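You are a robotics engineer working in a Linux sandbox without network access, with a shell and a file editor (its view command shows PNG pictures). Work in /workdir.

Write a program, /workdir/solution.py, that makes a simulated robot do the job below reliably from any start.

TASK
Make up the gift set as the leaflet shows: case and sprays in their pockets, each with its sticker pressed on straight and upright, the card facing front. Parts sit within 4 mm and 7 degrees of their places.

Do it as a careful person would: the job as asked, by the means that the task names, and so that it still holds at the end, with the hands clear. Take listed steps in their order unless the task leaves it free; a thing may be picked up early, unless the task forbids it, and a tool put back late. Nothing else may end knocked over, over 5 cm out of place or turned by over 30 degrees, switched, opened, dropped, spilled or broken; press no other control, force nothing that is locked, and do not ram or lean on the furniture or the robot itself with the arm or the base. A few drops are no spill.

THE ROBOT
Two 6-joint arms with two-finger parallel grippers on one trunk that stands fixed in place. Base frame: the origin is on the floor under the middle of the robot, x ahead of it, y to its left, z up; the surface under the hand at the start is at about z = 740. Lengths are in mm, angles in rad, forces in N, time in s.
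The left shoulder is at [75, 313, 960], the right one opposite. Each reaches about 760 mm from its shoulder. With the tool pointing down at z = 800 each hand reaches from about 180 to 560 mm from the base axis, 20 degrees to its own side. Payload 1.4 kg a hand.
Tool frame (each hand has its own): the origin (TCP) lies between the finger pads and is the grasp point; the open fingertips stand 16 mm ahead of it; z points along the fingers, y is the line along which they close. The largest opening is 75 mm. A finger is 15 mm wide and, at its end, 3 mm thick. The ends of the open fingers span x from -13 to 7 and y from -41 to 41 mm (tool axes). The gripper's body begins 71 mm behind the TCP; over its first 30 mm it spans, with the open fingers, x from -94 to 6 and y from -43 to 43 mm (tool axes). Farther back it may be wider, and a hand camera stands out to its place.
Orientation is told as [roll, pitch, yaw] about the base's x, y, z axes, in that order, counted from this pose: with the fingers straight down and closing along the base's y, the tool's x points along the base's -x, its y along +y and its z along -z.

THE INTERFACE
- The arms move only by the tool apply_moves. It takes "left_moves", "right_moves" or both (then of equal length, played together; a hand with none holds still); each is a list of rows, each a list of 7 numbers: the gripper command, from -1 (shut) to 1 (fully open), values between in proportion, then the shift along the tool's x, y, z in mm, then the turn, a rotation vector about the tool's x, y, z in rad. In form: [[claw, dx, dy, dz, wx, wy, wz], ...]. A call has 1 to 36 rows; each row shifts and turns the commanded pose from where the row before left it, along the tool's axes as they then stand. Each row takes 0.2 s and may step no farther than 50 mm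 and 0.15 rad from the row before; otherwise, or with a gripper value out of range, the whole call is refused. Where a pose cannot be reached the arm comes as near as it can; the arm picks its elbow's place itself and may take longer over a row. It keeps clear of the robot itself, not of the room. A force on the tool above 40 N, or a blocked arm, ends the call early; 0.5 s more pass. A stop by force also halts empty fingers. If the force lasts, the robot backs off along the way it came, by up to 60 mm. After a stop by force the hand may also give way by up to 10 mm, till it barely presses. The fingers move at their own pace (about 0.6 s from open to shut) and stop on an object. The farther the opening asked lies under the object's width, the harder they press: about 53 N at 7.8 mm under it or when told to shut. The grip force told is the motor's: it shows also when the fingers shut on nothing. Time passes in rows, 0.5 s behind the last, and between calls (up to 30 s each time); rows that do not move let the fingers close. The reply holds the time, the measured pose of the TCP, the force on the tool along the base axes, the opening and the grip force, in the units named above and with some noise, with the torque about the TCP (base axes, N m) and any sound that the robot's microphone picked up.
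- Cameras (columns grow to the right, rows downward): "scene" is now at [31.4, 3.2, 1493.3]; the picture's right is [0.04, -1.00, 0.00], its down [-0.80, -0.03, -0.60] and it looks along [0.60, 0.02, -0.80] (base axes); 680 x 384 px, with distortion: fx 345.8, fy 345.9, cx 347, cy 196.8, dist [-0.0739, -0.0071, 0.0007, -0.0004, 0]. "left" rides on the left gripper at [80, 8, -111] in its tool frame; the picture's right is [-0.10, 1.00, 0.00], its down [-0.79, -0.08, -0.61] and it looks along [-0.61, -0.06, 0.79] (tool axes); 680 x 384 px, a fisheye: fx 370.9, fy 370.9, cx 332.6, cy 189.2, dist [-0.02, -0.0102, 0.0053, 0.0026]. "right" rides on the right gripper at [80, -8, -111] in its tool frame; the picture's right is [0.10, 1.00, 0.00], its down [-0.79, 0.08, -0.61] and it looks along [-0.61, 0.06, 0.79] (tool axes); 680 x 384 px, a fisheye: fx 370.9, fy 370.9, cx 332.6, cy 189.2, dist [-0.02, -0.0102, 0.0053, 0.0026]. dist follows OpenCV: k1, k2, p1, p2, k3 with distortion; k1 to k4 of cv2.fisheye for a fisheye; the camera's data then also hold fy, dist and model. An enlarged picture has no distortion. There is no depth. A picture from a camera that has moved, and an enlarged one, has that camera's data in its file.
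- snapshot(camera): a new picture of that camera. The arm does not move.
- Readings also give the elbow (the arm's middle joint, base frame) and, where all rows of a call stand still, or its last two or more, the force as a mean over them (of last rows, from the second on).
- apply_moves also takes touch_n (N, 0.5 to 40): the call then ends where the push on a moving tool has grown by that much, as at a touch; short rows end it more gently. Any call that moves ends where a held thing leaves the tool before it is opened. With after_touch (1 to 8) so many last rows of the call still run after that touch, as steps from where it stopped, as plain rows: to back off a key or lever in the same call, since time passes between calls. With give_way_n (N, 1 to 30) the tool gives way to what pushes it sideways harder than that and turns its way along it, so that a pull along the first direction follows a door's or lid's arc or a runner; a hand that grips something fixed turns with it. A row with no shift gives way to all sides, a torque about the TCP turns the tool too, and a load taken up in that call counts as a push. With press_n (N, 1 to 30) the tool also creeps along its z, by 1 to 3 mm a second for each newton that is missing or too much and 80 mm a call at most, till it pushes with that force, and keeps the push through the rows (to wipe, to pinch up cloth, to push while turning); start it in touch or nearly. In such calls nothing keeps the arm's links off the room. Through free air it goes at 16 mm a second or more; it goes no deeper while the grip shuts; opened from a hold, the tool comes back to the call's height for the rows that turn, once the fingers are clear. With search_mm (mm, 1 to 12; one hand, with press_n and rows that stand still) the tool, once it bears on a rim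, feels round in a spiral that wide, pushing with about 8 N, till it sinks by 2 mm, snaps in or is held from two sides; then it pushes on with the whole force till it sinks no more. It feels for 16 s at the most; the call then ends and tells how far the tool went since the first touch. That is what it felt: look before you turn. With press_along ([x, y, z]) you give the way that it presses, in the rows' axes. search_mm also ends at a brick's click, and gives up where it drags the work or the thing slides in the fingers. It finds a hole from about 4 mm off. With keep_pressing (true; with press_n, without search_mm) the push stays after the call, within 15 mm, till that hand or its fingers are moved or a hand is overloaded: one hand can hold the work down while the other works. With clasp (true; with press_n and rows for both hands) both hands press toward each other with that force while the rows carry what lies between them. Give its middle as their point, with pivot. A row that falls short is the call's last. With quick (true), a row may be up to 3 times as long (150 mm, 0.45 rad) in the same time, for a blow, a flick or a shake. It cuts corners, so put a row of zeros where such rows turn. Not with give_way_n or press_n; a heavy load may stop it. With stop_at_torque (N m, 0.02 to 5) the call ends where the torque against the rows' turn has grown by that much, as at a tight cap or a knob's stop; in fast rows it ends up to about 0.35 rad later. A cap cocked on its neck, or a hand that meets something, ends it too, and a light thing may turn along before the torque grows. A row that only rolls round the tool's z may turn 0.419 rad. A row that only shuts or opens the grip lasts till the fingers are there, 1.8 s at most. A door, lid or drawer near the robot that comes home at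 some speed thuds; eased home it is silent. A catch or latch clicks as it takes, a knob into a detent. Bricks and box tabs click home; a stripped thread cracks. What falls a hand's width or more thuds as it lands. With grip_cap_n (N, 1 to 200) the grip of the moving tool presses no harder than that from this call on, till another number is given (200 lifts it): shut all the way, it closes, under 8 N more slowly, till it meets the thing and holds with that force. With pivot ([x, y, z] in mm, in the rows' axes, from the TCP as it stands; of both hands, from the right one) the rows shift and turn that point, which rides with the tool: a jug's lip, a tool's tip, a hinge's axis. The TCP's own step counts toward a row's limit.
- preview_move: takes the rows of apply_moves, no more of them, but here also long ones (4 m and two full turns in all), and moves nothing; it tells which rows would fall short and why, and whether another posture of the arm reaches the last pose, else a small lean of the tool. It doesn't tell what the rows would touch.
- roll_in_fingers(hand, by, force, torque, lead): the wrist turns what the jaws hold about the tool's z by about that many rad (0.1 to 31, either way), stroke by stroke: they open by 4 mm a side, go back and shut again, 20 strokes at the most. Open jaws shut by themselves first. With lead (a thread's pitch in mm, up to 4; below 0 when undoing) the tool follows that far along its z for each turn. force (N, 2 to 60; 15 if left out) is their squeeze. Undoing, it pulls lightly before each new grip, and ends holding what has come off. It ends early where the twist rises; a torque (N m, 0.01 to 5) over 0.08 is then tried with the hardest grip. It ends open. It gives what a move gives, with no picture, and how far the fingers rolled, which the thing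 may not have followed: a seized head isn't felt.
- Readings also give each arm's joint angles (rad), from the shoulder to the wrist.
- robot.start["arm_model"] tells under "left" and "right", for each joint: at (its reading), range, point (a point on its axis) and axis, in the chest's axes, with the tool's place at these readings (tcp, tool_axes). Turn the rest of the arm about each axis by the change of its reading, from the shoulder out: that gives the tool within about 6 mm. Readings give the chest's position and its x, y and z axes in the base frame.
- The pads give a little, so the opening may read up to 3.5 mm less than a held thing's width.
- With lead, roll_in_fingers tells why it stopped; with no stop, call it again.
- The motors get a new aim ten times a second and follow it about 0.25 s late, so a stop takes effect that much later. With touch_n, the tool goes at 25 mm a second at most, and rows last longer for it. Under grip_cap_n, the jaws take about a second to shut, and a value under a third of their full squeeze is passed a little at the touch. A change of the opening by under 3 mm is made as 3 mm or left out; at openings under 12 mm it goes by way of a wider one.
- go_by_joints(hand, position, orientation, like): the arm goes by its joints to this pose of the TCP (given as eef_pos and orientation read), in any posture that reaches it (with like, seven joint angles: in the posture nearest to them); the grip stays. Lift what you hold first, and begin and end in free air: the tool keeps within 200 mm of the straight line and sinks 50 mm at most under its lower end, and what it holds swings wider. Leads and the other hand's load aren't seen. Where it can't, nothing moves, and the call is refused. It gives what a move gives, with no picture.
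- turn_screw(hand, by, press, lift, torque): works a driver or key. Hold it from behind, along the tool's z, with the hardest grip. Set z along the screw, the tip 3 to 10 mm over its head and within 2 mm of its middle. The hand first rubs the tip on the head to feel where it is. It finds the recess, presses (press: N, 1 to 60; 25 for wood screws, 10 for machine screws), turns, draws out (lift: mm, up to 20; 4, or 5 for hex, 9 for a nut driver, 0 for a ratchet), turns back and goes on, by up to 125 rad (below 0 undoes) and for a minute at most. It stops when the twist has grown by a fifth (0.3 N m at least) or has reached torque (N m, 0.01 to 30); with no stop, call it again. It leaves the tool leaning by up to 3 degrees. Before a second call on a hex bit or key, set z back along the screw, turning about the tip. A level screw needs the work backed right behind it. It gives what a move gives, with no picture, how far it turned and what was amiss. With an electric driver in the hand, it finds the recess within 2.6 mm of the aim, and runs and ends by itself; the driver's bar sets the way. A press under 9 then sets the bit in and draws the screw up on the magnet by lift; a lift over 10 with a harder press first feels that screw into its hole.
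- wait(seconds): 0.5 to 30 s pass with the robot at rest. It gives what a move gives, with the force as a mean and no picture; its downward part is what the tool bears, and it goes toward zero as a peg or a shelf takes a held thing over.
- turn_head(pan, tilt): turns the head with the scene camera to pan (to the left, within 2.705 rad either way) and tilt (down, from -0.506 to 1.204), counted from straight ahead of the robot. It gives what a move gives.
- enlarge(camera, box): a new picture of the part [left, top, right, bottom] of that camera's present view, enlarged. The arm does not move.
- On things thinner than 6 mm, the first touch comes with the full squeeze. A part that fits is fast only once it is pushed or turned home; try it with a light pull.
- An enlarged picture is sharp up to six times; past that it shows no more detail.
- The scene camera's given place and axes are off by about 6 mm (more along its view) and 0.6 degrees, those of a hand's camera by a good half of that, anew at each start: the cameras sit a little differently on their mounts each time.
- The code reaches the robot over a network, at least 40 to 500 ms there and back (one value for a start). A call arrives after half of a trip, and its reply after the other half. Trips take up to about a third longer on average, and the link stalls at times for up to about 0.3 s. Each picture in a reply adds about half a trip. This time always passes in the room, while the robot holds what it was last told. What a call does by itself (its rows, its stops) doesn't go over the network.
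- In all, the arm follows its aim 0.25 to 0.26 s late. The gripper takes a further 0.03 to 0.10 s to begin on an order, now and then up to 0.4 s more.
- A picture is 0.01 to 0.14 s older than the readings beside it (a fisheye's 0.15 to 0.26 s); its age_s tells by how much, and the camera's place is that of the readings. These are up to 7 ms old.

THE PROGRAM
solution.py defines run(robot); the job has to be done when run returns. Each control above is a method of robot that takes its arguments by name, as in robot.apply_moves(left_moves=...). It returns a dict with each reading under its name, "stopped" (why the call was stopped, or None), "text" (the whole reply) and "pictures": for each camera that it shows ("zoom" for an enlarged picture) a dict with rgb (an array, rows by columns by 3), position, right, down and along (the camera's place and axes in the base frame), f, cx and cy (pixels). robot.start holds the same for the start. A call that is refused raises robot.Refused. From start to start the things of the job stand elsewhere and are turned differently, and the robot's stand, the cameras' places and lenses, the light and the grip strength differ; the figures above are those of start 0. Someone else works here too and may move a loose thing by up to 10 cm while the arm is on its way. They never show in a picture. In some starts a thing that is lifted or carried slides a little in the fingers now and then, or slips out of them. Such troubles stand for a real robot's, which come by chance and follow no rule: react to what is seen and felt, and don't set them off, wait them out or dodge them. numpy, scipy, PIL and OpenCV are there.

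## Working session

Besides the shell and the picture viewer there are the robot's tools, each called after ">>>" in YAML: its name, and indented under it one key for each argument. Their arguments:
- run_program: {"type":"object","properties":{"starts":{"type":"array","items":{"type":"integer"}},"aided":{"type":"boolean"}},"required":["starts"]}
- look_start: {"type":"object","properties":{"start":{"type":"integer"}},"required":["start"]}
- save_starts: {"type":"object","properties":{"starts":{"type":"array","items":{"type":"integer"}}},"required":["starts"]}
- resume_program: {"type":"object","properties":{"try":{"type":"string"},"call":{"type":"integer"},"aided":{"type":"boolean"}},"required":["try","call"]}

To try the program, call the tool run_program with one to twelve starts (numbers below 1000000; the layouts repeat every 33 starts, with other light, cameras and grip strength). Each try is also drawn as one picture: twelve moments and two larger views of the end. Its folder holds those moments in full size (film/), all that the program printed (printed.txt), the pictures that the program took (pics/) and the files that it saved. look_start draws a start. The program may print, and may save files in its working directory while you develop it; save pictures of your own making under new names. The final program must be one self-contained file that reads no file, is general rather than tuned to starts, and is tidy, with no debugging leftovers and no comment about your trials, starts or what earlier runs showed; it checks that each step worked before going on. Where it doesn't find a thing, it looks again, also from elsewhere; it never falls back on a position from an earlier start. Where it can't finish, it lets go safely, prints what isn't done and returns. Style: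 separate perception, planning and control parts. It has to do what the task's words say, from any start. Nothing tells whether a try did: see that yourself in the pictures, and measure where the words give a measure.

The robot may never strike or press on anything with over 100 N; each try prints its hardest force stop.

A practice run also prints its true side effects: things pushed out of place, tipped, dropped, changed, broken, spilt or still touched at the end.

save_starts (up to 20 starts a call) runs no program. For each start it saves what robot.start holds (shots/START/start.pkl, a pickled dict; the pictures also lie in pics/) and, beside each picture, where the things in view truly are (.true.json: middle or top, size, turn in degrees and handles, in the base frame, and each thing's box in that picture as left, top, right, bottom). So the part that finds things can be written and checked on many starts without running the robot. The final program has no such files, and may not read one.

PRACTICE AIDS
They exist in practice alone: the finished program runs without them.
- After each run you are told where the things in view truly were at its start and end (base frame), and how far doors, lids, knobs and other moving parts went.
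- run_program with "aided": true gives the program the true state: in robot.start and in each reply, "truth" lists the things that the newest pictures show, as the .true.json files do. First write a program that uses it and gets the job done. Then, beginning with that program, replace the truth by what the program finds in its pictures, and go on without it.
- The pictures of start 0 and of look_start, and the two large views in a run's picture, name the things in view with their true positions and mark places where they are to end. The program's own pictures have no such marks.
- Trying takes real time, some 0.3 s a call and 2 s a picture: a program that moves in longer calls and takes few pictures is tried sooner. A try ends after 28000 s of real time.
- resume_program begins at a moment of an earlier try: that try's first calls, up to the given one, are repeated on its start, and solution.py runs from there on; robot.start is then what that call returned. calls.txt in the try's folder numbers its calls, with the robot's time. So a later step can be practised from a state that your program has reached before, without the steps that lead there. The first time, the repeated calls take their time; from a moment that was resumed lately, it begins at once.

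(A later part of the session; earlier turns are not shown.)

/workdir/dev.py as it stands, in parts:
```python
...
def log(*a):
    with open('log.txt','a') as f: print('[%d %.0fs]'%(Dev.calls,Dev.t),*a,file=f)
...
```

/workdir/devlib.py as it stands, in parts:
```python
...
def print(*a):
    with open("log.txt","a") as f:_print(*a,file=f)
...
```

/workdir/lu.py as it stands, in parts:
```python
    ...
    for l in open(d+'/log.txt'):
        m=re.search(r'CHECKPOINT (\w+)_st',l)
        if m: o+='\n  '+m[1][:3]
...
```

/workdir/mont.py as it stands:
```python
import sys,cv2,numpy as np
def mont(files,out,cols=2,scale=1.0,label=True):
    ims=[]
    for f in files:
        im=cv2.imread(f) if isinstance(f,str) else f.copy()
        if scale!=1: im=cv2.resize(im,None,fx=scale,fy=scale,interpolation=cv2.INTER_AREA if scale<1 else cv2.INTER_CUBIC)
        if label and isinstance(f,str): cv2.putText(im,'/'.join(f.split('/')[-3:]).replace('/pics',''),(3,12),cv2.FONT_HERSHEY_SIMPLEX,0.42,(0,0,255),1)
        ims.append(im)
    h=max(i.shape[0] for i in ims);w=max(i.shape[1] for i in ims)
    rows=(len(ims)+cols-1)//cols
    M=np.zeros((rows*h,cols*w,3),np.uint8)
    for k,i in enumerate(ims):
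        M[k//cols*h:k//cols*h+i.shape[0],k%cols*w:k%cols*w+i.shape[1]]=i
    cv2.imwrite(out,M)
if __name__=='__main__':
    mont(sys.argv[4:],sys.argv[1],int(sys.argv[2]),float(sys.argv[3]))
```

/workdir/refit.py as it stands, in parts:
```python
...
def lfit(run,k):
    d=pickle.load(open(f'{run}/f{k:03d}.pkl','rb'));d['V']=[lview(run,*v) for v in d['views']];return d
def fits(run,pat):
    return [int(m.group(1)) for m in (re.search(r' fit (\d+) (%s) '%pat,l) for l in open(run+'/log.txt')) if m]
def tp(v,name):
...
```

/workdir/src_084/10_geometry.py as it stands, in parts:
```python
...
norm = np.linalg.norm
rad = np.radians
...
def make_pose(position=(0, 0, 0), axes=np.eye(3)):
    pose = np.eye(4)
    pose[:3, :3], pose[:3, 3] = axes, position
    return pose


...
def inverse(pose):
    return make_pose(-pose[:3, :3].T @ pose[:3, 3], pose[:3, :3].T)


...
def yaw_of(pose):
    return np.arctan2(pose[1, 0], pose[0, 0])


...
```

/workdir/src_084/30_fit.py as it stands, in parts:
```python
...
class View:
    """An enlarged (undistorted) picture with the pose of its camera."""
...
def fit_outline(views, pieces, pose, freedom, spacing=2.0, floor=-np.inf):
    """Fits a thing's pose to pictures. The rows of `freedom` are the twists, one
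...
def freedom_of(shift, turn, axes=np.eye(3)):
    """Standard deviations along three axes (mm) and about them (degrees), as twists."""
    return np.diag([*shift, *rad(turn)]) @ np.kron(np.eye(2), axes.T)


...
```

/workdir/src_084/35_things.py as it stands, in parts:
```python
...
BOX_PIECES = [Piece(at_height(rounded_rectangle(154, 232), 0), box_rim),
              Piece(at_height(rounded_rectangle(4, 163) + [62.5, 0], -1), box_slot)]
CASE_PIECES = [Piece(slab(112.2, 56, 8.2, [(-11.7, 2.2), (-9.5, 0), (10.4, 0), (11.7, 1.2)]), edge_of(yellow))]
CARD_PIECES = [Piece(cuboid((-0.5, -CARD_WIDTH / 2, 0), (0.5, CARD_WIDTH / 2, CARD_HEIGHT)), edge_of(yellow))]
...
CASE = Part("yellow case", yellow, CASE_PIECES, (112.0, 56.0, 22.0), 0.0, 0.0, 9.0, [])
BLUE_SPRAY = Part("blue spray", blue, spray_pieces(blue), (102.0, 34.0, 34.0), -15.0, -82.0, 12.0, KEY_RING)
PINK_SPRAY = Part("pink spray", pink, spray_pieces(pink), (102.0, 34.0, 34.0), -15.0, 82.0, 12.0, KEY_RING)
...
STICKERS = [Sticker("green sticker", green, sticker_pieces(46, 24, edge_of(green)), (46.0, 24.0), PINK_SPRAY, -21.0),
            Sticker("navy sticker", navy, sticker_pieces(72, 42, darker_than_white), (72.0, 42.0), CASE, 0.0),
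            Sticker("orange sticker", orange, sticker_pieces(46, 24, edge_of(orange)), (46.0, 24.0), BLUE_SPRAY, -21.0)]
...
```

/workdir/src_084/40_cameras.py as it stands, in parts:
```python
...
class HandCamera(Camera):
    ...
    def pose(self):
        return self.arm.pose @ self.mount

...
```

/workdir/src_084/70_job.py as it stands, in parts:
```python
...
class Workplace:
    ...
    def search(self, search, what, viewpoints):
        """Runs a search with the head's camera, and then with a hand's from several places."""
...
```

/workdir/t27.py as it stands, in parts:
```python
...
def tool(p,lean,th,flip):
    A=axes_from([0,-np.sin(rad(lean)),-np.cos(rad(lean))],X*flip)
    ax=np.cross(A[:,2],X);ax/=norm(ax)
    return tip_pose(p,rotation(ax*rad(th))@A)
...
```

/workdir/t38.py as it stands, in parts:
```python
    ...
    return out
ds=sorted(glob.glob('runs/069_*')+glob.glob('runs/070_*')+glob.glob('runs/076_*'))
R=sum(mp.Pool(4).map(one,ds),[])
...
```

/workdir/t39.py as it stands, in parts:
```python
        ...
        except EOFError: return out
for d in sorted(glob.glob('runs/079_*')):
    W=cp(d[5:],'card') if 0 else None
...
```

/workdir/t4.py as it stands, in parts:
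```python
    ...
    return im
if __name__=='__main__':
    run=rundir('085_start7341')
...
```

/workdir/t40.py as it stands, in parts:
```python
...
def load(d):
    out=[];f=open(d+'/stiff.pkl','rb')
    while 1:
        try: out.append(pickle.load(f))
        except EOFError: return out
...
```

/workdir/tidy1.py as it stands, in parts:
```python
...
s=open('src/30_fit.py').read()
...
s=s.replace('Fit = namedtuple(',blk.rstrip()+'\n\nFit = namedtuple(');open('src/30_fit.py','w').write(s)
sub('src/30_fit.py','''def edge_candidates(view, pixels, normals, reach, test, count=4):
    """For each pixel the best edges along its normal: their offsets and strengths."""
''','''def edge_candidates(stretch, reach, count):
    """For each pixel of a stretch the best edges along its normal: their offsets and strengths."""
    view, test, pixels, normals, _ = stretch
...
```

View /workdir/m.png

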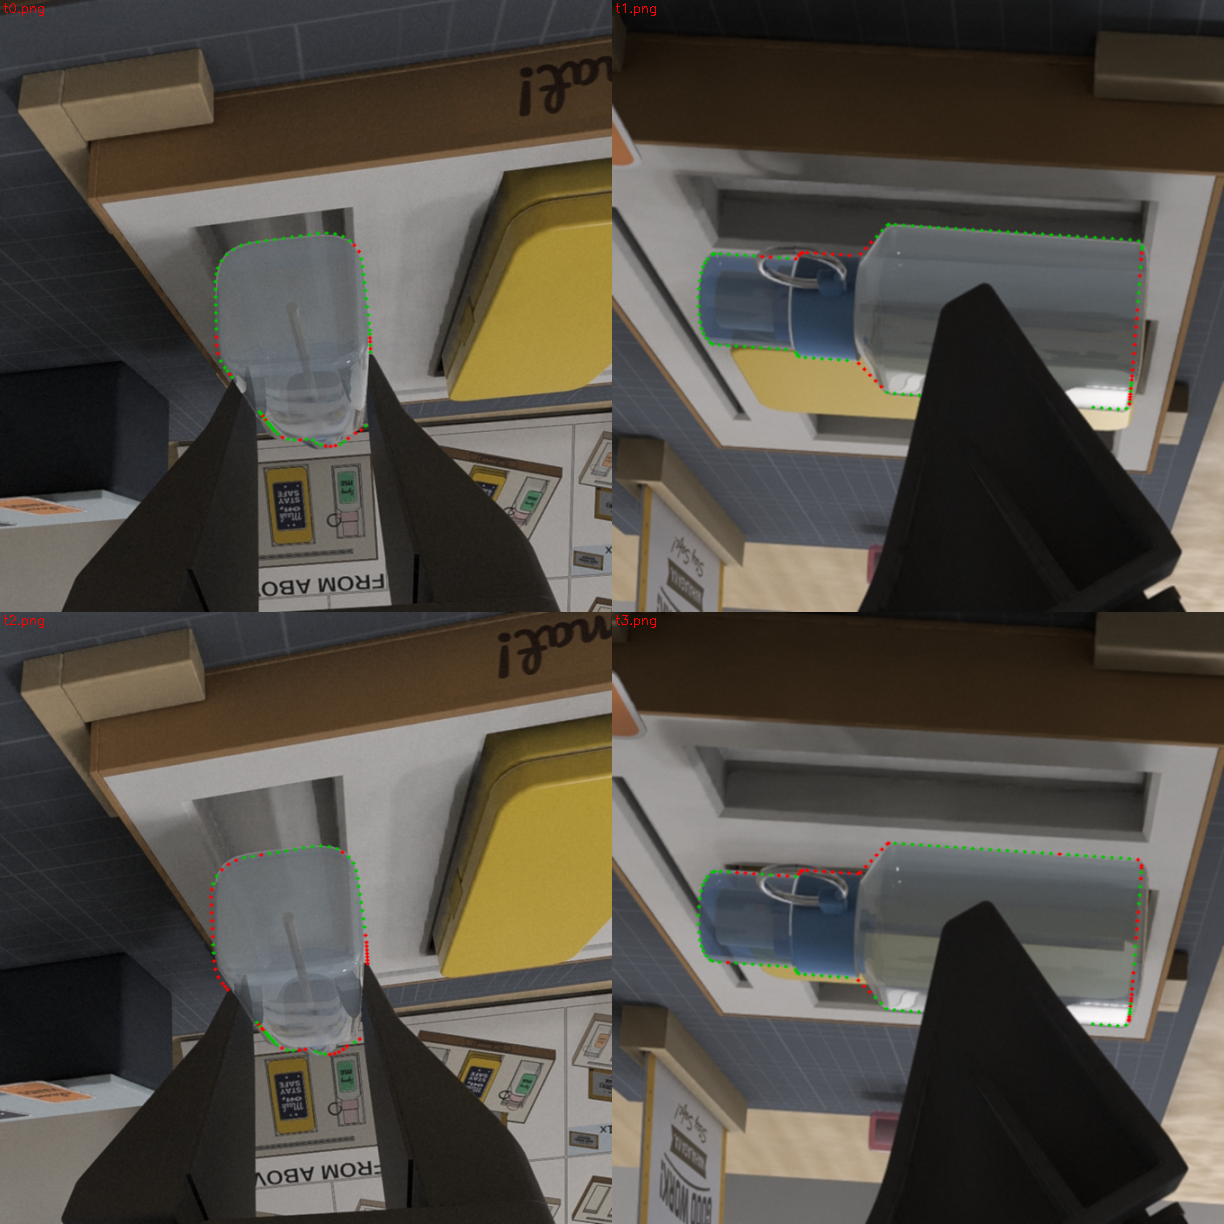

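```bash
cd /workdir && cat > t5.py <<'E'
from refit import *
from multiprocessing import Pool
num=r'[-0-9. ]+'
def vec(s): return np.array([float(x) for x in s.split()])
def P(p,r): return make_pose(vec(p),Rotation.from_euler('xyz',rad(vec(r))).as_matrix())
def squared(held):
    x=held[:3,0]*[1,0,1];x/=norm(x);y=Y*np.sign(held[1,1])
    return make_pose(held[:3,3]*[1,0,1],np.column_stack([x,y,np.cross(x,y)]))
def job(run):
    out=[];k=None;part=None
    for l in open(run+'/log.txt'):
        m=re.search(r'CHECKPOINT (\w+) ',l)
        if m: part={'yellow':CASE,'blue':BLUE_SPRAY,'pink':PINK_SPRAY}.get(m[1])
        m=re.search(r' fit (\d+) look_at_load v \[\d+, \d+',l)
        if m: k=int(m[1])
        m=re.search(r'look_at_load TRUE \[(%s)\] yaw (\S+) tilt.*believed \[(%s)\] rpy\[(%s)\] held \[(%s)\] rpy\[(%s)\]'%((num,)*5),l)
        if m and k and part:
            d=lfit(run,k);k=None;fitp=d['fit'][0];held=P(m[5],m[6]);tool=fitp@inverse(held);box=fitp@inverse(P(m[3],m[4]))
            row=[part is CASE]
            def err(p): q=inverse(box)@p;return [*(q[:3,3]-vec(m[1])),(np.degrees(yaw_of(q))-float(m[2])+90)%180-90]
            row+=err(fitp)
            g=tool@squared(inverse(tool)@d['pose'])
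            for sy,sr in ((.7,.7),(.5,.3),(.01,.01)):
                f=fit_outline(d['V'],part.pieces,g,freedom_of((3,sy,3),(sr,4,sr),tool[:3,:3]));row+=err(f.pose)
            out.append(row)
    return out
if __name__=='__main__':
    runs=sorted(glob.glob('runs/085_*')+glob.glob('runs/079_*')+glob.glob('runs/076_*'))
    R=Pool(8).map(job,runs);pickle.dump((runs,R),open('t5.pkl','wb'))
    np.set_printoptions(precision=2)
    for c in (1,0):
        A=np.array([r for rr in R for r in [x for x in rr if x[0]==c][:4]])[:,1:].reshape(-1,4,4)
        print('case' if c else 'spray',len(A))
        for v in range(4): print(v,'mean',A[:,v].mean(0),'sd',A[:,v].std(0),'max',np.abs(A[:,v]).max(0))
    print(np.array(R[runs.index('runs/085_start7341')])[2:12,1:].round(1))
E
nproc; OMP_NUM_THREADS=1 OPENBLAS_NUM_THREADS=1 python3 t5.py
```

```text
2
case 78
0 mean [ 0.03  0.15 -0.44  0.03] sd [0.38 0.38 0.38 0.2 ] max [1.  1.2 1.3 0.7]
1 mean [ 0.03  0.15 -0.43  0.03] sd [0.38 0.38 0.38 0.2 ] max [1.05 1.2  1.3  0.69]
2 mean [ 0.01  0.17 -0.38  0.03] sd [0.4  0.39 0.39 0.2 ] max [1.41 1.22 1.28 0.68]
3 mean [-0.06  0.31 -0.26 -0.09] sd [0.43 0.38 0.42 0.24] max [1.74 1.39 1.21 0.59]
spray 144
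0 mean [ 0.    0.26 -0.06  0.32] sd [0.98 0.56 1.   8.8 ] max [ 7.6  2.4  7.9 75.9]
1 mean [-0.01  0.23 -0.04  0.27] sd [0.99 0.46 1.   8.79] max [ 7.62  1.71  7.88 75.9 ]
2 mean [-0.04  0.16 -0.01  0.16] sd [0.99 0.44 1.   8.78] max [ 7.62  1.7   7.91 75.87]
3 mean [-0.06  0.25 -0.03  0.04] sd [1.   0.47 1.01 8.79] max [ 7.64  1.7   7.94 75.73]
[[ 0.7  0.7 -0.2  1.4  0.7  0.7 -0.2  1.4  0.  -0.2  0.1  0.2 -0.1  0.1 -0.   0.1]
 [ 0.5  1.8 -0.6  2.3 -0.2  0.1  0.1  0.1 -0.3  0.   0.1  0.1 -0.3  0.1  0.1 -0.3]
 [-0.2  1.1 -0.4  3.1 -0.4  0.6 -0.2  2.5 -0.5  0.5 -0.2  1.5 -0.9 -0.6  0.3  0.6]
 [ 0.   1.  -0.9  1.8 -0.1  0.8 -0.8  1.5 -0.3  0.2 -0.6  0.7 -0.8 -0.7 -0.2 -0.4]
 [ 0.9  1.5 -0.2  3.4  0.5  1.   0.1  1.5 -0.  -0.2  0.5 -0.1 -0.1 -0.8  0.7  0.1]
 [ 0.6  0.   0.1  3.1  0.5 -0.2  0.2  3.   0.5 -0.2  0.2  1.7 -0.1 -1.7  0.7  0.8]
 [-0.2  0.5 -0.   2.6 -0.2  0.4  0.   2.5 -0.8 -1.   0.6  0.6 -0.9 -2.   1.1  0.8]
 [ 0.7  0.9 -0.   3.6 -0.4 -1.8  1.   1.  -0.5 -1.8  1.   0.9 -0.4 -1.9  1.1  0.4]
 [ 0.3  0.4 -0.4  2.9  0.3  0.4 -0.4  2.9  0.2  0.  -0.3  2.3 -0.3 -0.7 -0.   1.4]
 [ 0.1  0.1 -0.9  3.6 -0.1 -0.3 -0.7  2.  -0.2 -0.2 -0.7  1.8 -0.5 -1.3 -0.3  1.5]]
```

```bash
cd /workdir && python3 - <<'E'
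import pickle,numpy as np
np.set_printoptions(precision=2,suppress=True)
runs,R=pickle.load(open('t5.pkl','rb'))
A=np.array([r for rr in R for r in rr if r[0]==0])[:,1:].reshape(-1,4,4)
A=A[(np.abs(A[:,0,3])<10)&(np.abs(A[:,0,0])<4)];print(len(A))
for v in range(4): print(v,'mean',A[:,v].mean(0),'sd',A[:,v].std(0),'p95',np.percentile(np.abs(A[:,v]),95,axis=0),'max',np.abs(A[:,v]).max(0))
E
sed -n 1,200p src/10_geometry.py
```

```text
166
0 mean [-0.04  0.25 -0.02  0.66] sd [0.55 0.54 0.5  1.19] p95 [1.   1.17 0.9  3.6 ] max [1.9 2.4 1.5 4.4]
1 mean [-0.07  0.17  0.01  0.44] sd [0.55 0.5  0.52 0.72] p95 [1.04 1.01 0.91 2.07] max [1.91 1.81 1.48 3.05]
2 mean [-0.1   0.07  0.05  0.28] sd [0.52 0.51 0.52 0.51] p95 [1.   0.9  0.92 1.45] max [1.89 2.22 1.42 2.27]
3 mean [-0.12  0.02  0.06  0.13] sd [0.62 0.78 0.58 0.44] p95 [1.   1.87 0.98 0.98] max [4.41 2.58 3.77 1.53]
# ---------------------------------------------------------------------------
# Geometry: poses are 4 x 4 matrices, twists are (shift in mm, turn in rad)
# ---------------------------------------------------------------------------

X, Y, Z = np.eye(3)
TOOL_DOWN = np.diag([-1.0, 1.0, -1.0])
norm = np.linalg.norm
rad = np.radians


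def unit(vector):
    vector = np.asarray(vector, float)
    return vector / norm(vector)


def rotation(vector):
    return cv2.Rodrigues(np.asarray(vector, float))[0]


def rotation_vector(matrix):
    return Rotation.from_matrix(matrix).as_rotvec()


def make_pose(position=(0, 0, 0), axes=np.eye(3)):
    pose = np.eye(4)
    pose[:3, :3], pose[:3, 3] = axes, position
    return pose


def flat_pose(position, yaw):
    return make_pose(position, rotation(Z * yaw))


def rolled(degrees):
    return make_pose(axes=rotation(X * rad(degrees)))


def axes_from(z, y):
    """Axes with the given z and a y as near as possible to the given one."""
    z = unit(z)
    y = unit(y - z * np.dot(y, z))
    return np.column_stack([np.cross(y, z), y, z])


def inverse(pose):
    return make_pose(-pose[:3, :3].T @ pose[:3, 3], pose[:3, :3].T)


def transform(pose, points):
    return np.asarray(points, float) @ pose[:3, :3].T + pose[:3, 3]


def shifted(pose, shift):
    return make_pose(pose[:3, 3] + shift, pose[:3, :3])


def displaced(pose, twist):
    """The pose shifted, and turned about its own origin, in base axes."""
    return make_pose(pose[:3, 3] + twist[:3], rotation(twist[3:]) @ pose[:3, :3])


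def difference(pose, reference):
    """The twist that takes the reference to the pose."""
    turn = rotation_vector(pose[:3, :3] @ reference[:3, :3].T)
    return np.concatenate([pose[:3, 3] - reference[:3, 3], turn])


def turn_about(axis, centre, point):
    """The twist at a point that a turn about an axis through a centre makes."""
    return np.concatenate([np.cross(axis, point - centre), axis])


def yaw_of(pose):
    return np.arctan2(pose[1, 0], pose[0, 0])


def upright(pose):
    return flat_pose(pose[:3, 3], yaw_of(pose))


def ramp(value, low, high):
    """0 at `low` and 1 at `high`, straight in between and level beyond."""
    return np.clip((value - low) / (high - low), 0.0, 1.0)


def rounded_rectangle(length, width, radius=0.0):
    """Outline points (x along the length, y along the width)."""
    arc = np.linspace(0, np.pi / 2, 6) if radius else np.array([np.pi / 4])
    points = []
    for quarter, signs in enumerate([(1, 1), (-1, 1), (-1, -1), (1, -1)]):
        angles = arc + quarter * np.pi / 2
        corner = np.array(signs) * [length / 2 - radius, width / 2 - radius]
        points.append(corner + radius * np.column_stack([np.cos(angles), np.sin(angles)]))
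    return np.vstack(points)


def at_height(outline, z):
    return np.column_stack([outline, np.full(len(outline), float(z))])


def cuboid(low, high):
    """The corners of a block, from two opposite ones."""
    return np.array(list(product(*zip(low, high))), float)


def lattice(xs, ys, zs):
    """All points with these coordinates, as an array of xs by ys by zs by 3."""
    return np.stack(np.meshgrid(xs, ys, zs, indexing="ij"), -1)
```

```bash
cd /workdir && sed -E 's/ +/ /g; s/\[ /[/g' runs/085_start7342/log.txt | awk '/CHECKPOINT blue/{f=1} /CHECKPOINT pink/{f=0} f' | cut -c1-190 | head -30; echo; sed -E 's/ +/ /g; s/\[ /[/g' runs/085_start7361/log.txt | awk '/CHECKPOINT orange/{f=1} /CHECKPOINT card/{f=0} f' | cut -c1-190 | head -32
```

```text
[71 102s] CHECKPOINT blue call 71
[74 107s] fit 28 fit_landmark v [38] sup 0.78 seen 1.00 d [-1.5 0.3 -0.8] [-0.1 0.2 -0.1]deg -> [505.8 -47.7 771.2] rpy[-0.1 0.2 -0.4]
[75 107s] fit 29 fit_landmark v [39] sup 0.76 seen 1.00 d [-0.2 -0. 0. ] [-0. -0. -0.]deg -> [507.2 -48. 772. ] rpy[-0. -0. -0.4]
[75 107s] > PartStep approach
[77 118s] > PartStep refit
[78 118s] fit 30 fit_part v [40] sup 0.90 seen 1.00 d [1.7 1.7 -0.9] [-0.9 -0.1 0.4]deg -> [506.3 226. 763.6] rpy[0.2 -0.2 4.2]
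[78 118s] refit TRUE [-4.5 271.5 -7. ] yaw 4 tilt 0 | believed [-2.8 274. -8.4] rpy[0.2 -0.2 4.5]
[79 120s] > PartStep refit
[81 120s] fit 31 fit_part v [41] sup 0.41 seen 1.00 d [-12. -5.5 -1.9] [0.3 -2.6 -4.8]deg -> [494.3 220.5 761.6] rpy[0.4 -2.8 -0.6]
[82 120s] TROUBLE the blue spray is no longer where it was
[82 120s] > PartStep recover
[82 120s] TROUBLE a pose is out of reach
[82 120s] > PartStep let_go
[89 135s] fit 32 align_head v [43] sup 0.99 seen 1.00 d [-0.1 -0. 0.1] [-0. -0. -0.]deg -> [507.2 -48. 772.1] rpy[-0. -0. -0.4]
[91 135s] fit 33 fit_part v [45] sup 0.88 seen 1.00 d [-0.2 -0.1 0.1] [2.3 0. 0. ]deg -> [480.7 159.3 765.1] rpy[2.3 -0. 1.5]
[94 144s] fit 34 fit_landmark v [46] sup 0.73 seen 0.86 d [-2.1 -0.9 -2.9] [-0.3 0.3 0.1]deg -> [505.2 -48.9 769.1] rpy[-0.3 0.3 -0.3]
[95 144s] fit 35 fit_landmark v [47] sup 0.72 seen 0.92 d [-0. -0.2 0.1] [0. 0. -0.]deg -> [507.3 -48.2 772.1] rpy[0. 0. -0.4]
[95 144s] > PartStep approach
[97 156s] > PartStep refit
[99 156s] fit 36 fit_part v [48] sup 0.92 seen 1.00 d [1.1 0.9 -0.8] [-2.2 -0.1 0.6]deg -> [481.9 160.2 764.4] rpy[0.1 -0.1 2.1]
[99 156s] refit TRUE [-28.3 207.5 -7. ] yaw 2 tilt 0 | believed [-26.8 208. -7.6] rpy[0.1 -0.1 2.5]
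[100 158s] > PartStep refit
[101 158s] fit 37 fit_part v [49] sup 0.97 seen 1.00 d [0.8 -0.8 -0.4] [0.7 -0.1 -0.6]deg -> [482.7 159.4 764. ] rpy[0.8 -0.2 1.5]
[101 158s] refit TRUE [-28.3 207.5 -7. ] yaw 2 tilt 0 | believed [-26. 207.2 -8. ] rpy[0.8 -0.2 1.9]
[102 161s] approach [-22.1 0. 13.3] rpy[180. 45. 180.] goal [494.8 -129.9 777. ] rpy[0. 0. -0.4]
[104 164s] > PartStep look_at_load
[105 164s] fit 38 look_at_load v [50] sup 0.90 seen 0.67 d [-0.3 -0.4 -0.4] [0.1 1. 0.1]deg -> [479.8 160.5 801.3] rpy[0.8 1.4 1.4]
[105 164s] look_at_load TRUE [-29.3 208.5 31. ] yaw 2 tilt 1 | believed [-28.8 208.3 29.3] rpy[0.8 1.4 1.8] held [-4.1 -0.4 22.7] rpy[-179.9 -46. 179.9]
[105 164s] > PartStep put
[107 172s] > PartStep look_at_load

[335 564s] CHECKPOINT orange_st call 335
[336 564s] fit 93 align_head v [116] sup 0.99 seen 1.00 d [0. 0. 0.] [-0. -0. 0.]deg -> [492.4 42.2 772. ] rpy[-0. -0. -0.4]
[336 564s] > StickerStep plan
[337 564s] fit 94 confirm_seated v [117] sup 0.93 seen 0.64 d [-0.6 0.6 -0. ] [-0.1 0.3 0. ]deg -> [479.1 -39.1 777. ] rpy[-0.1 0.3 -0.4]
[339 564s] fit 95 search_sticker v [119] sup 1.00 seen 1.00 d [-0.3 -0.3 0.2] [-0.1 -0.3 14.6]deg -> [531.7 -162.3 814.5] rpy[-0.1 -0.3 -0.4]
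[339 564s] > StickerStep peel
[342 575s] fit 96 fit_landmark v [120] sup 1.00 seen 1.00 d [0.6 -0.9 -0.3] [-0. 0.2 0. ]deg -> [532.4 -163.2 814.2] rpy[-0.1 -0.1 -0.4]
[344 577s] fit 97 fit_landmark v [121] sup 0.16 seen 1.00 d [0.2 -0.3 0.2] [-0. -0. -0.]deg -> [531.9 -162.6 814.7] rpy[-0.1 -0.3 -0.5]
[344 577s] TROUBLE the orange sticker is no longer where it was
[348 585s] fit 98 align_head v [122] sup 0.99 seen 1.00 d [-0. -0. 0.] [-0. -0. -0.]deg -> [492.3 42.2 772. ] rpy[-0. -0. -0.4]
[348 585s] > StickerStep plan
[349 585s] fit 99 confirm_seated v [123] sup 0.93 seen 0.64 d [-0.6 0.6 -0. ] [-0.1 0.2 0. ]deg -> [479.1 -39.1 777. ] rpy[-0.1 0.2 -0.4]
[351 585s] fit 100 search_sticker v [125] sup 1.00 seen 1.00 d [-0.3 -0.3 0.2] [-0.1 -0.3 14.6]deg -> [531.7 -162.3 814.5] rpy[-0.1 -0.3 -0.4]
[351 585s] > StickerStep peel
[354 594s] fit 101 fit_landmark v [126] sup 0.00 seen 1.00 d [0. 0. 0.] [0. 0. 0.]deg -> [531.7 -162.3 814.5] rpy[-0.1 -0.3 -0.4]
[354 594s] TROUBLE the orange sticker is no longer where it was
[358 602s] fit 102 align_head v [127] sup 0.99 seen 1.00 d [-0. 0. 0.] [-0. 0. -0.]deg -> [492.3 42.2 772. ] rpy[-0. -0. -0.4]
[358 602s] > StickerStep plan
[359 602s] fit 103 confirm_seated v [128] sup 0.94 seen 0.64 d [-0.6 0.6 -0. ] [-0.1 0.3 0. ]deg -> [479.1 -39.1 777. ] rpy[-0.1 0.3 -0.4]
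[361 602s] fit 104 search_sticker v [130] sup 1.00 seen 1.00 d [-0.3 -0.3 0.2] [-0.1 -0.3 14.6]deg -> [531.7 -162.3 814.5] rpy[-0.1 -0.3 -0.4]
[361 602s] > StickerStep peel
[364 612s] fit 105 fit_landmark v [131] sup 1.00 seen 1.00 d [0.5 -0.7 -0.3] [0. 0.2 0. ]deg -> [532.2 -162.9 814.2] rpy[-0.1 -0.1 -0.4]
[366 614s] fit 106 fit_landmark v [132] sup 1.00 seen 0.98 d [0. -0.9 -0.1] [-0. 0. -0.]deg -> [531.8 -163.2 814.4] rpy[-0.1 -0.2 -0.5]
[368 615s] fit 107 fit_landmark v [133] sup 0.87 seen 0.95 d [0.1 0.2 0.3] [0. -0. 0.1]deg -> [531.8 -162. 814.8] rpy[-0. -0.3 -0.4]
[371 623s] > StickerStep bring
[373 626s] fit 108 fit_landmark v [134] sup 0.93 seen 0.38 d [0.1 0.1 0.1] [0. 0. 0.1]deg -> [492.4 42.3 772.1] rpy[0. 0. -0.4]
[377 634s] fit 109 fit_landmark v [135] sup 0.93 seen 0.55 d [0.7 -1.3 0.1] [-0.1 -0.1 -0.1]deg -> [493. 40.8 772.1] rpy[-0.1 -0.1 -0.5]
[379 634s] > StickerStep fit
[379 634s] fit 110 fit v [136, 137] sup 0.97 seen 0.80 d [1.1 1.9 0.5] [-0.2 1.6 -0.5]deg -> [461.5 -36.1 832.7] rpy[0.2 21.4 -0.9]
[379 634s] fit TRUE [-31. -78. 60.] yaw 0 tilt 20 | believed [-30.2 -78.5 60.7] rpy[0.2 21.4 -0.5] part TRUE [-13. -81.5 5. ] yaw 0 tilt 0 goal [-33.6 -81.4 22. ] rpy[0. 0. 0.]
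[379 634s] > StickerStep line_up
[382 636s] > StickerStep fit
```

```bash
cd /workdir && python3 mont.py m.png 4 0.45 runs/085_start7361/v120.png runs/085_start7361/v121.png runs/085_start7361/v126.png runs/085_start7361/v131.png; sed -n 1,60p src/35_things.py; sed -n 1,110p src/75_sticker.py
```

```text
# ---------------------------------------------------------------------------
# Perception: how the things look (colours are balanced on the box's white top)
# ---------------------------------------------------------------------------

def redness(colours):
    return np.log((colours[..., 0] + 10) / (colours[..., 1] + 10))


def blueness(colours):
    return np.log((colours[..., 2] + 10) / (colours[..., 1] + 10))


def coolness(colours):
    return blueness(colours) - redness(colours)


def brightness(colours):
    return np.log(colours.mean(-1) + 10)


def yellow(colours):
    return ramp(-blueness(colours), 0.4, 0.6) * ramp(redness(colours), 0.4, 0.33) * ramp(redness(colours), -0.05, 0.05)


def pink(colours):
    return ramp(redness(colours), 0.06, 0.36) * ramp(blueness(colours), -0.08, 0.0)


def blue(colours):
    return ramp(coolness(colours), 0.2, 0.5) * ramp(redness(colours), -0.06, -0.12)


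def green(colours):
    return ramp(-redness(colours), 0.15, 0.35) * ramp(-blueness(colours), 0.0, 0.1)


def orange(colours):
    return ramp(redness(colours), 0.25, 0.37) * ramp(-blueness(colours), 0.3, 0.5)


def navy(colours):
    return ramp(blueness(colours), 0.11, 0.2) * ramp(redness(colours), -0.1, -0.05) * ramp(redness(colours), 0.2, 0.1)


def edge_of(colour, step=0.3):
    """A test for edges with more of a colour inside than outside."""
    return lambda inside, outside: ramp(colour(inside) - colour(outside), step / 4, step)


def box_rim(inside, outside):
    return (ramp(inside[..., 2] / (outside[..., 2] + 5), 1.25, 1.6) * ramp(coolness(inside), -0.5, -0.35)
            * (0.55 + 0.45 * ramp(coolness(inside) - coolness(outside), 0.05, 0.2)))


def box_slot(inside, outside):
    return 0.5 * ramp(outside[..., 2] / (inside[..., 2] + 5), 1.0, 1.15) * ramp(coolness(inside), -0.45, -0.3)


def clear_plastic(inside, outside):
    lighter = ramp(brightness(inside) - brightness(outside), 0.02, 0.15)
class StickerStep:
    """Peels a sticker and lays it on its part with the right hand, pins it with the left, and presses it on."""

    def __init__(self, workplace, sticker):
        self.workplace, self.sticker, self.scene = workplace, sticker, workplace.scene
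        self.arm, self.helper = workplace.right, workplace.left
        self.aim = f"the {sticker.name} on the {sticker.part.name}"
        self.length = sticker.size[0]
        self.held = self.goal = self.pin = None

    def do(self):
        attempt(self.fetch, self.workplace.draw_back, 4)
        attempt(self.line_up, self.lift, 3)
        attempt(self.release, self.unpin, 2)
        attempt(self.press, self.workplace.draw_back, 2)
        self.workplace.survey()
        if not self.is_done():
            raise Trouble(f"the {self.sticker.name} is not straight on the {self.sticker.part.name}")

    def is_done(self):
        if not self.scene.confirm_seated(self.sticker.part):
            return False
        corners = transform(self.scene.sticker_place(self.sticker), self.sticker.pieces[0].corners)
        off = self.scene.fit_laid_sticker(self.sticker, [self.workplace.head.look(corners, 20)])
        return off is not None and norm(off[:2]) < 4 and abs(off[5]) < rad(7)

    def give_up(self):
        if self.held is not None:
            self.arm.grip(12)
        self.workplace.draw_back()

    def fetch(self):
        """Peels the sticker, unless it is in the fingers already, and brings it to its part."""
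        self.workplace.survey()
        self.plan()
        search = partial(self.scene.search_sticker, self.sticker)
        if self.held is None:
            self.workplace.search(search, self.sticker.name, [(30, -260), (30, -360)])
        if self.held is None or search(self.workplace.head):
            self.peel()
        self.bring()

    def plan(self):
        """Finds the sticker's place on its part, and how the left hand can pin it there."""
        part = self.sticker.part
        if not self.scene.confirm_seated(part):
            raise Trouble(f"the {part.name} is not in its pocket")
        self.goal = self.scene.sticker_place(self.sticker)
        held = inverse(pinch_pose(X * (BITE - self.length / 2), 0.0))
        obstacles = Obstacles(self.scene, part).with_hand(self.goal @ laying_pose(self.sticker, held), 10)
        self.pin = plan_press(self.helper, [self.pinning_spot()], obstacles)[1]
        if self.pin is None:
            raise Trouble(f"the left hand does not reach the {part.name}")

    def hovering(self, height):
        """The tool's pose with the sticker's far end so high above its place."""
        return self.goal @ offered_pose(self.sticker, height) @ inverse(self.held)

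    def pinning_spot(self):
        return transform(self.goal, pinning_spot(self.sticker))

    def peel(self):
        """Pinches the end that stands out over the peel block, and lifts the sticker off."""
        place, camera = self.scene.places[self.sticker.name], self.workplace.cameras[self.arm]
        path = [place @ pose for pose in peeling_path(self.sticker)]
        self.workplace.travel(self.arm, shifted(path[0], [-45, 0, 25]))
        self.arm.grip(20)
        for pose in (shifted(path[0], [-22, 0, 2]), shifted(path[0], [-8, 0, 0]), path[0]):
            view = camera.look(transform(place, self.sticker.pieces[0].corners), 15)
            if not camera.fit_landmark(view, self.sticker.pieces, place):
                raise Trouble(f"the {self.sticker.name} is no longer where it was")
            self.arm.move(pose, 7.0)
        self.arm.settle(path[0], (1.5, 1.5, 1.5), 4)
        self.arm.grip(0)
        tip = transform(inverse(place) @ self.arm.pose, Z * TIP)
        self.held = inverse(pinch_pose([*tip[:2], 0], 0.0))
        self.arm.move(path[-1], 4.0, by_way_of=path[1:-1])

    def bring(self):
        """Holds the sticker above its place, with the left hand's camera on it."""
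        load = transform(self.held, self.sticker.pieces[0].corners)
        self.workplace.travel(self.arm, self.hovering(30), load=load, speed=20.0)
        sighted = self.workplace.sight_box(self.arm)
        self.workplace.travel(self.helper, shifted(self.pin, self.pinning_spot() - X * 12) @ make_pose([-8, 0, -80]))
        self.helper.grip(0)
        if not (self.workplace.sight_box(self.helper) or sighted):
            raise Trouble("the gift box is no longer where it was")
        self.look_at_load()

    def views(self, pose):
        """Pictures of the sticker by the head and by the left hand."""
        cameras = [self.workplace.head, self.workplace.cameras[self.helper]]
        return [self.workplace.look(camera, transform(pose, self.sticker.pieces[0].corners)) for camera in cameras]

    def fit(self, views, pose, hinge):
        """The sticker's pose in some pictures. It may slope otherwise about a hinge."""
        for spread in (1.0, 3.0):
            freedom = [*freedom_of((2 * spread, 2 * spread, 1), (1, 0, 3 * spread), pose[:3, :3]),
                       turn_about(pose[:3, 1] * rad(3 * spread), hinge, pose[:3, 3])]
            fit = fit_outline(views, self.sticker.pieces, pose, freedom, 1.0)
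            if trusted(fit, 0.5):
                return fit.pose
        raise Trouble(f"the {self.sticker.name} is not seen in the fingers")

    def look_at_load(self):
        """Finds how the sticker stands in the fingers."""
        pose = self.arm.pose @ self.held
        self.held = inverse(self.arm.pose) @ self.fit(self.views(pose), pose, transform(self.arm.pose, Z * TIP))

    def misalignment(self):
```

View /workdir/m.png

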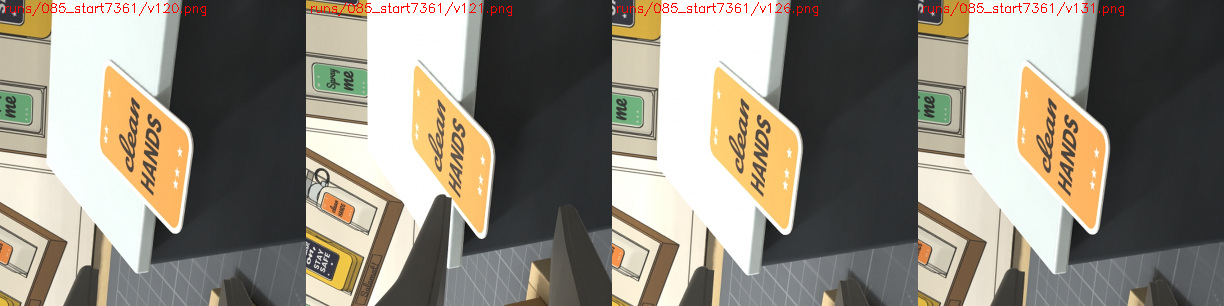

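```bash
cd /workdir && cat > t6.py <<'E'
from refit import *
import collections
from multiprocessing import Pool
G=[float(a) for a in sys.argv[2:]]
def bright(run,n,pose,hid,g):
    d=pickle.load(open(f'{run}/v{n:03d}.pkl','rb'));im=cv2.imread(f'{run}/v{n:03d}.png')[...,::-1]
    d['rgb']=np.clip(im*g,0,255);v=View(d,pose,d['gains']);v.hidden=hid;return v
ALL={'box':BOX_PIECES,'case':CASE_PIECES,'card':CARD_PIECES,'blue':BLUE_SPRAY.pieces,'pink':PINK_SPRAY.pieces,**{s.name[:5]:s.pieces for s in STICKERS}}
def job(run):
    out=[];cur='';ns=0
    for l in open(run+'/log.txt'):
        m=re.search(r'CHECKPOINT (\w+) ',l)
        if m: cur=m[1]
        m=re.search(r' fit (\d+) (\w+) v .* sup (\S+)',l)
        if not m or float(m[3])<.6: continue
        d=pickle.load(open(f'{run}/f{int(m[1]):03d}.pkl','rb'))
        c=[k for k,p in ALL.items() if len(p)==len(d['pieces']) and p[0].corners.shape==d['pieces'][0][0].shape and np.allclose(p[0].corners,d['pieces'][0][0])]
        if not c or (ONLY and not any(k in ONLY for k in c)): continue
        if len(c)>1:
            V=[bright(run,*v,1) for v in d['views']]
            c=[max(c,key=lambda k:fit_outline(V,ALL[k],d['pose'],d['freedom'],d['spacing'],d['floor']).support)]
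        r=[]
        for g in G:
            f=fit_outline([bright(run,*v,g) for v in d['views']],ALL[c[0]],d['pose'],d['freedom'],d['spacing'],d['floor'])
            r+=[f.support,norm(f.pose[:3,3]-d['fit'][0][:3,3])]
        out.append((c[0],m[2],float(m[3]),*r))
    return out
import os
ONLY=os.environ.get('ONLY','').split()
if __name__=='__main__':
    runs=sorted(sum([glob.glob('runs/'+p) for p in sys.argv[1].split(',')],[]))
    D=collections.defaultdict(list)
    for o in sum(Pool(2).map(job,runs),[]): D[o[:2]].append(o[2:])
    for k,v in sorted(D.items()):
        v=np.array(v);print('%-6s %-18s n%3d sup %.2f/%.2f'%(*k,len(v),np.median(v[:,0]),v[:,0].min()),*['| g%.2f sup %.2f/%.2f d %.1f/%.1f'%(g,np.median(v[:,1+2*i]),v[:,1+2*i].min(),np.median(v[:,2+2*i]),v[:,2+2*i].max()) for i,g in enumerate(G)])
E
export OMP_NUM_THREADS=1 OPENBLAS_NUM_THREADS=1; time python3 t6.py '085_start733*,085_start7340,085_start7343' 1.25 1.5; sed -n 1,100p src/45_scene.py
```

```text
blue   confirm_seated     n 16 sup 0.94/0.92 | g1.25 sup 0.94/0.91 d 0.0/0.1 | g1.50 sup 0.94/0.91 d 0.0/0.0
blue   fit_part           n 15 sup 0.94/0.81 | g1.25 sup 0.94/0.77 d 0.0/0.1 | g1.50 sup 0.95/0.76 d 0.0/0.2
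blue   look_at_load       n 10 sup 0.78/0.61 | g1.25 sup 0.78/0.62 d 0.0/0.1 | g1.50 sup 0.77/0.60 d 0.0/0.2
blue   refit_seated       n  5 sup 0.95/0.93 | g1.25 sup 0.95/0.93 d 0.0/0.0 | g1.50 sup 0.95/0.93 d 0.0/0.0
box    align_head         n 32 sup 0.99/0.99 | g1.25 sup 0.99/0.99 d 0.0/0.0 | g1.50 sup 0.99/0.99 d 0.0/0.1
box    find_box           n  4 sup 0.99/0.99 | g1.25 sup 1.00/0.99 d 0.0/0.0 | g1.50 sup 1.00/0.98 d 0.1/0.3
box    fit_landmark       n133 sup 0.89/0.70 | g1.25 sup 0.90/0.69 d 0.0/0.2 | g1.50 sup 0.89/0.66 d 0.0/0.7
card   card_lean          n 15 sup 0.93/0.82 | g1.25 sup 0.93/0.82 d 0.0/0.2 | g1.50 sup 0.93/0.83 d 0.0/0.2
card   fit_standing_card  n 16 sup 0.92/0.74 | g1.25 sup 0.93/0.78 d 0.0/2.1 | g1.50 sup 0.93/0.77 d 0.1/1.2
case   confirm_seated     n 16 sup 0.98/0.93 | g1.25 sup 0.98/0.92 d 0.0/0.0 | g1.50 sup 0.97/0.78 d 0.0/0.6
case   fit_part           n 16 sup 0.98/0.64 | g1.25 sup 0.98/0.65 d 0.0/0.1 | g1.50 sup 0.98/0.44 d 0.1/1.6
case   look_at_load       n 12 sup 0.71/0.65 | g1.25 sup 0.71/0.65 d 0.0/0.1 | g1.50 sup 0.69/0.56 d 0.0/0.4
case   refit_seated       n  4 sup 0.81/0.63 | g1.25 sup 0.81/0.61 d 0.0/0.0 | g1.50 sup 0.75/0.58 d 0.0/0.0
green  fit                n 23 sup 0.97/0.89 | g1.25 sup 0.97/0.89 d 0.0/0.0 | g1.50 sup 0.97/0.89 d 0.0/0.1
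green  fit_laid_sticker   n  8 sup 1.00/1.00 | g1.25 sup 1.00/1.00 d 0.0/0.2 | g1.50 sup 1.00/1.00 d 0.3/0.6
green  fit_landmark       n 12 sup 0.99/0.98 | g1.25 sup 0.99/0.98 d 0.0/0.1 | g1.50 sup 0.99/0.97 d 0.2/0.6
green  search_sticker     n  8 sup 1.00/1.00 | g1.25 sup 1.00/1.00 d 0.0/0.0 | g1.50 sup 1.00/1.00 d 0.1/0.2
navy   fit                n 16 sup 0.93/0.88 | g1.25 sup 0.92/0.88 d 0.0/0.0 | g1.50 sup 0.92/0.87 d 0.0/0.1
navy   fit_laid_sticker   n  8 sup 1.00/1.00 | g1.25 sup 1.00/1.00 d 0.0/0.1 | g1.50 sup 1.00/1.00 d 0.2/0.4
navy   fit_landmark       n 12 sup 0.99/0.98 | g1.25 sup 0.99/0.98 d 0.0/0.1 | g1.50 sup 0.99/0.98 d 0.1/0.3
navy   search_sticker     n  8 sup 1.00/1.00 | g1.25 sup 1.00/1.00 d 0.0/0.0 | g1.50 sup 1.00/1.00 d 0.1/0.1
orang  fit                n 17 sup 0.95/0.86 | g1.25 sup 0.95/0.72 d 0.0/0.4 | g1.50 sup 0.95/0.28 d 0.0/4.0
orang  fit_laid_sticker   n  8 sup 1.00/1.00 | g1.25 sup 1.00/1.00 d 0.0/0.0 | g1.50 sup 1.00/0.10 d 0.1/2.6
orang  fit_landmark       n 12 sup 1.00/0.81 | g1.25 sup 1.00/0.67 d 0.0/0.1 | g1.50 sup 0.90/0.00 d 0.1/3.8
orang  search_sticker     n  8 sup 1.00/1.00 | g1.25 sup 1.00/1.00 d 0.0/0.0 | g1.50 sup 1.00/0.94 d 0.1/0.2
pink   confirm_seated     n 16 sup 0.89/0.71 | g1.25 sup 0.89/0.71 d 0.0/0.0 | g1.50 sup 0.86/0.71 d 0.0/0.1
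pink   fit_part           n 17 sup 0.94/0.67 | g1.25 sup 0.94/0.66 d 0.0/0.1 | g1.50 sup 0.93/0.66 d 0.0/0.1
pink   look_at_load       n 14 sup 0.82/0.69 | g1.25 sup 0.83/0.68 d 0.0/0.1 | g1.50 sup 0.81/0.71 d 0.0/0.1
pink   refit_seated       n 10 sup 0.88/0.60 | g1.25 sup 0.87/0.57 d 0.0/0.1 | g1.50 sup 0.83/0.67 d 0.0/1.1
# ---------------------------------------------------------------------------
# Perception: finding the things
# ---------------------------------------------------------------------------

WORK_LOW, WORK_HIGH = np.array([240.0, -560.0]), np.array([710.0, 620.0])
WORK_AREA = cuboid((330, -480, MAT_Z), (690, 520, MAT_Z))
MAP_STEP = 2.0


def best_match(view, feature, z, inner, outer, yaws):
    """Seen from above at height z: where a feature stands out most in a rectangle against
    a frame around it. Returns that pose and by how much it stands out."""
    grid = lattice(*(np.arange(low, high, MAP_STEP) for low, high in zip(WORK_LOW, WORK_HIGH)), [z])[:, :, 0]
    pixels = view.project(grid)
    seen = view.shows(pixels)
    values = feature(view.colours(pixels))
    values = np.where(seen, values, np.median(values[seen]) if seen.any() else 0).astype(np.float32)
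    span = np.arange(-int(norm(outer) / 2 / MAP_STEP), int(norm(outer) / 2 / MAP_STEP) + 1) * MAP_STEP
    offsets = lattice(span, span, [0])[:, :, 0, :2]
    best = (np.eye(4), -np.inf)
    for yaw in rad(yaws):
        local = 2 * np.abs(offsets @ rotation(Z * yaw)[:2, :2])
        inside = np.all(local <= inner, -1)
        frame = np.all(local <= outer, -1) & np.any(local > (np.array(inner) + outer) / 2, -1)
        scores = cv2.filter2D(values, -1, (inside / inside.sum() - frame / frame.sum()).astype(np.float32))
        place = np.unravel_index(np.argmax(scores), scores.shape)
        if scores[place] > best[1]:
            best = (flat_pose(grid[place], yaw), float(scores[place]))
    return best


class Scene:
    """Where the things are, as last seen."""

    def __init__(self, head):
        self.head = head
        self.box = None
        self.card = None
        self.places = {}

    def pocket(self, part):
        """The pose of a part that sits in its pocket."""
        return self.box @ make_pose([POCKET_X, part.pocket, part.size[2] / 2 - part.depth])

    def slot(self):
        """The pose of the card in its slot."""
        return self.box @ make_pose([SLOT_X, 0, -SLOT_DEPTH])

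    def is_seated(self, part):
        """Whether a part was in its pocket, the right way round, when it was last seen."""
        if part.name not in self.places:
            return False
        twist = difference(self.places[part.name], self.pocket(part))
        return bool(np.all(np.abs(twist) < [3.0, 2.5, 3.0, rad(7), rad(3), rad(3)]))

    def covers(self, middle, size, point, margin=0.0):
        """Whether a rectangle, given in the box's frame, lies under a point."""
        return bool(np.all(np.abs(transform(inverse(self.box), point)[:2] - middle) < np.array(size) / 2 + margin))

    def ground(self, point):
        """The height of what lies under a point."""
        if self.covers((0, 0), BOX_SIZE, point):
            return BOX_Z
        return MAT_Z if self.covers(MAT_MIDDLE, MAT_SIZE, point) else TABLE_Z

    def box_outline(self):
        return transform(self.box, BOX_PIECES[0].corners)

    def outline(self, part, pose=None):
        """The corners of the block around a part, where it lies or at another pose."""
        return transform(self.places[part.name] if pose is None else pose, cuboid(*part_blocks(part)[0]))

    def find_box(self):
        """Finds the box with the head's camera, and sets that camera right by it."""
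        wide = self.head.look(WORK_AREA, 0)
        guess, contrast = best_match(wide, lambda colours: np.log(colours[..., 2] + 10), BOX_Z,
                                     (150, 228), (210, 290), np.arange(-40, 41, 5))
        view = self.head.look(transform(guess, BOX_PIECES[0].corners), 25)
        self.hide_card(view)
        fit = fit_outline([view], BOX_PIECES, guess, freedom_of((8, 8, 8), (0.7, 0.7, 3)))
        if contrast < 0.25 or not trusted(fit, 0.7):
            return False
        seated = [part for part in PARTS if self.is_seated(part)]
        before, self.box = self.box, flat_pose([*fit.pose[:2, 3], BOX_Z], yaw_of(fit.pose))
        for part in seated:
            self.places[part.name] = self.box @ inverse(before) @ self.places[part.name]
        view.pose = self.head.pose = self.box @ inverse(fit.pose) @ self.head.pose
        self.head.balance(view, self.box)
        return True

    def align_head(self):
        """Sets the head's camera right by the box, which is taken to be where it was."""
        view = self.head.look(self.box_outline(), 25)
        self.hide_card(view)
        for part in PARTS:
            if part.name in self.places:
                view.hide(self.outline(part))
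        fit = fit_outline([view], BOX_PIECES, self.box, freedom_of((2, 2, 0.3), (0.05, 0.05, 0.7)))
        if trusted(fit, 0.7):
            self.head.pose = self.box @ inverse(fit.pose) @ self.head.pose
real	1m56.807s
user	3m38.312s
sys	0m7.840s
```

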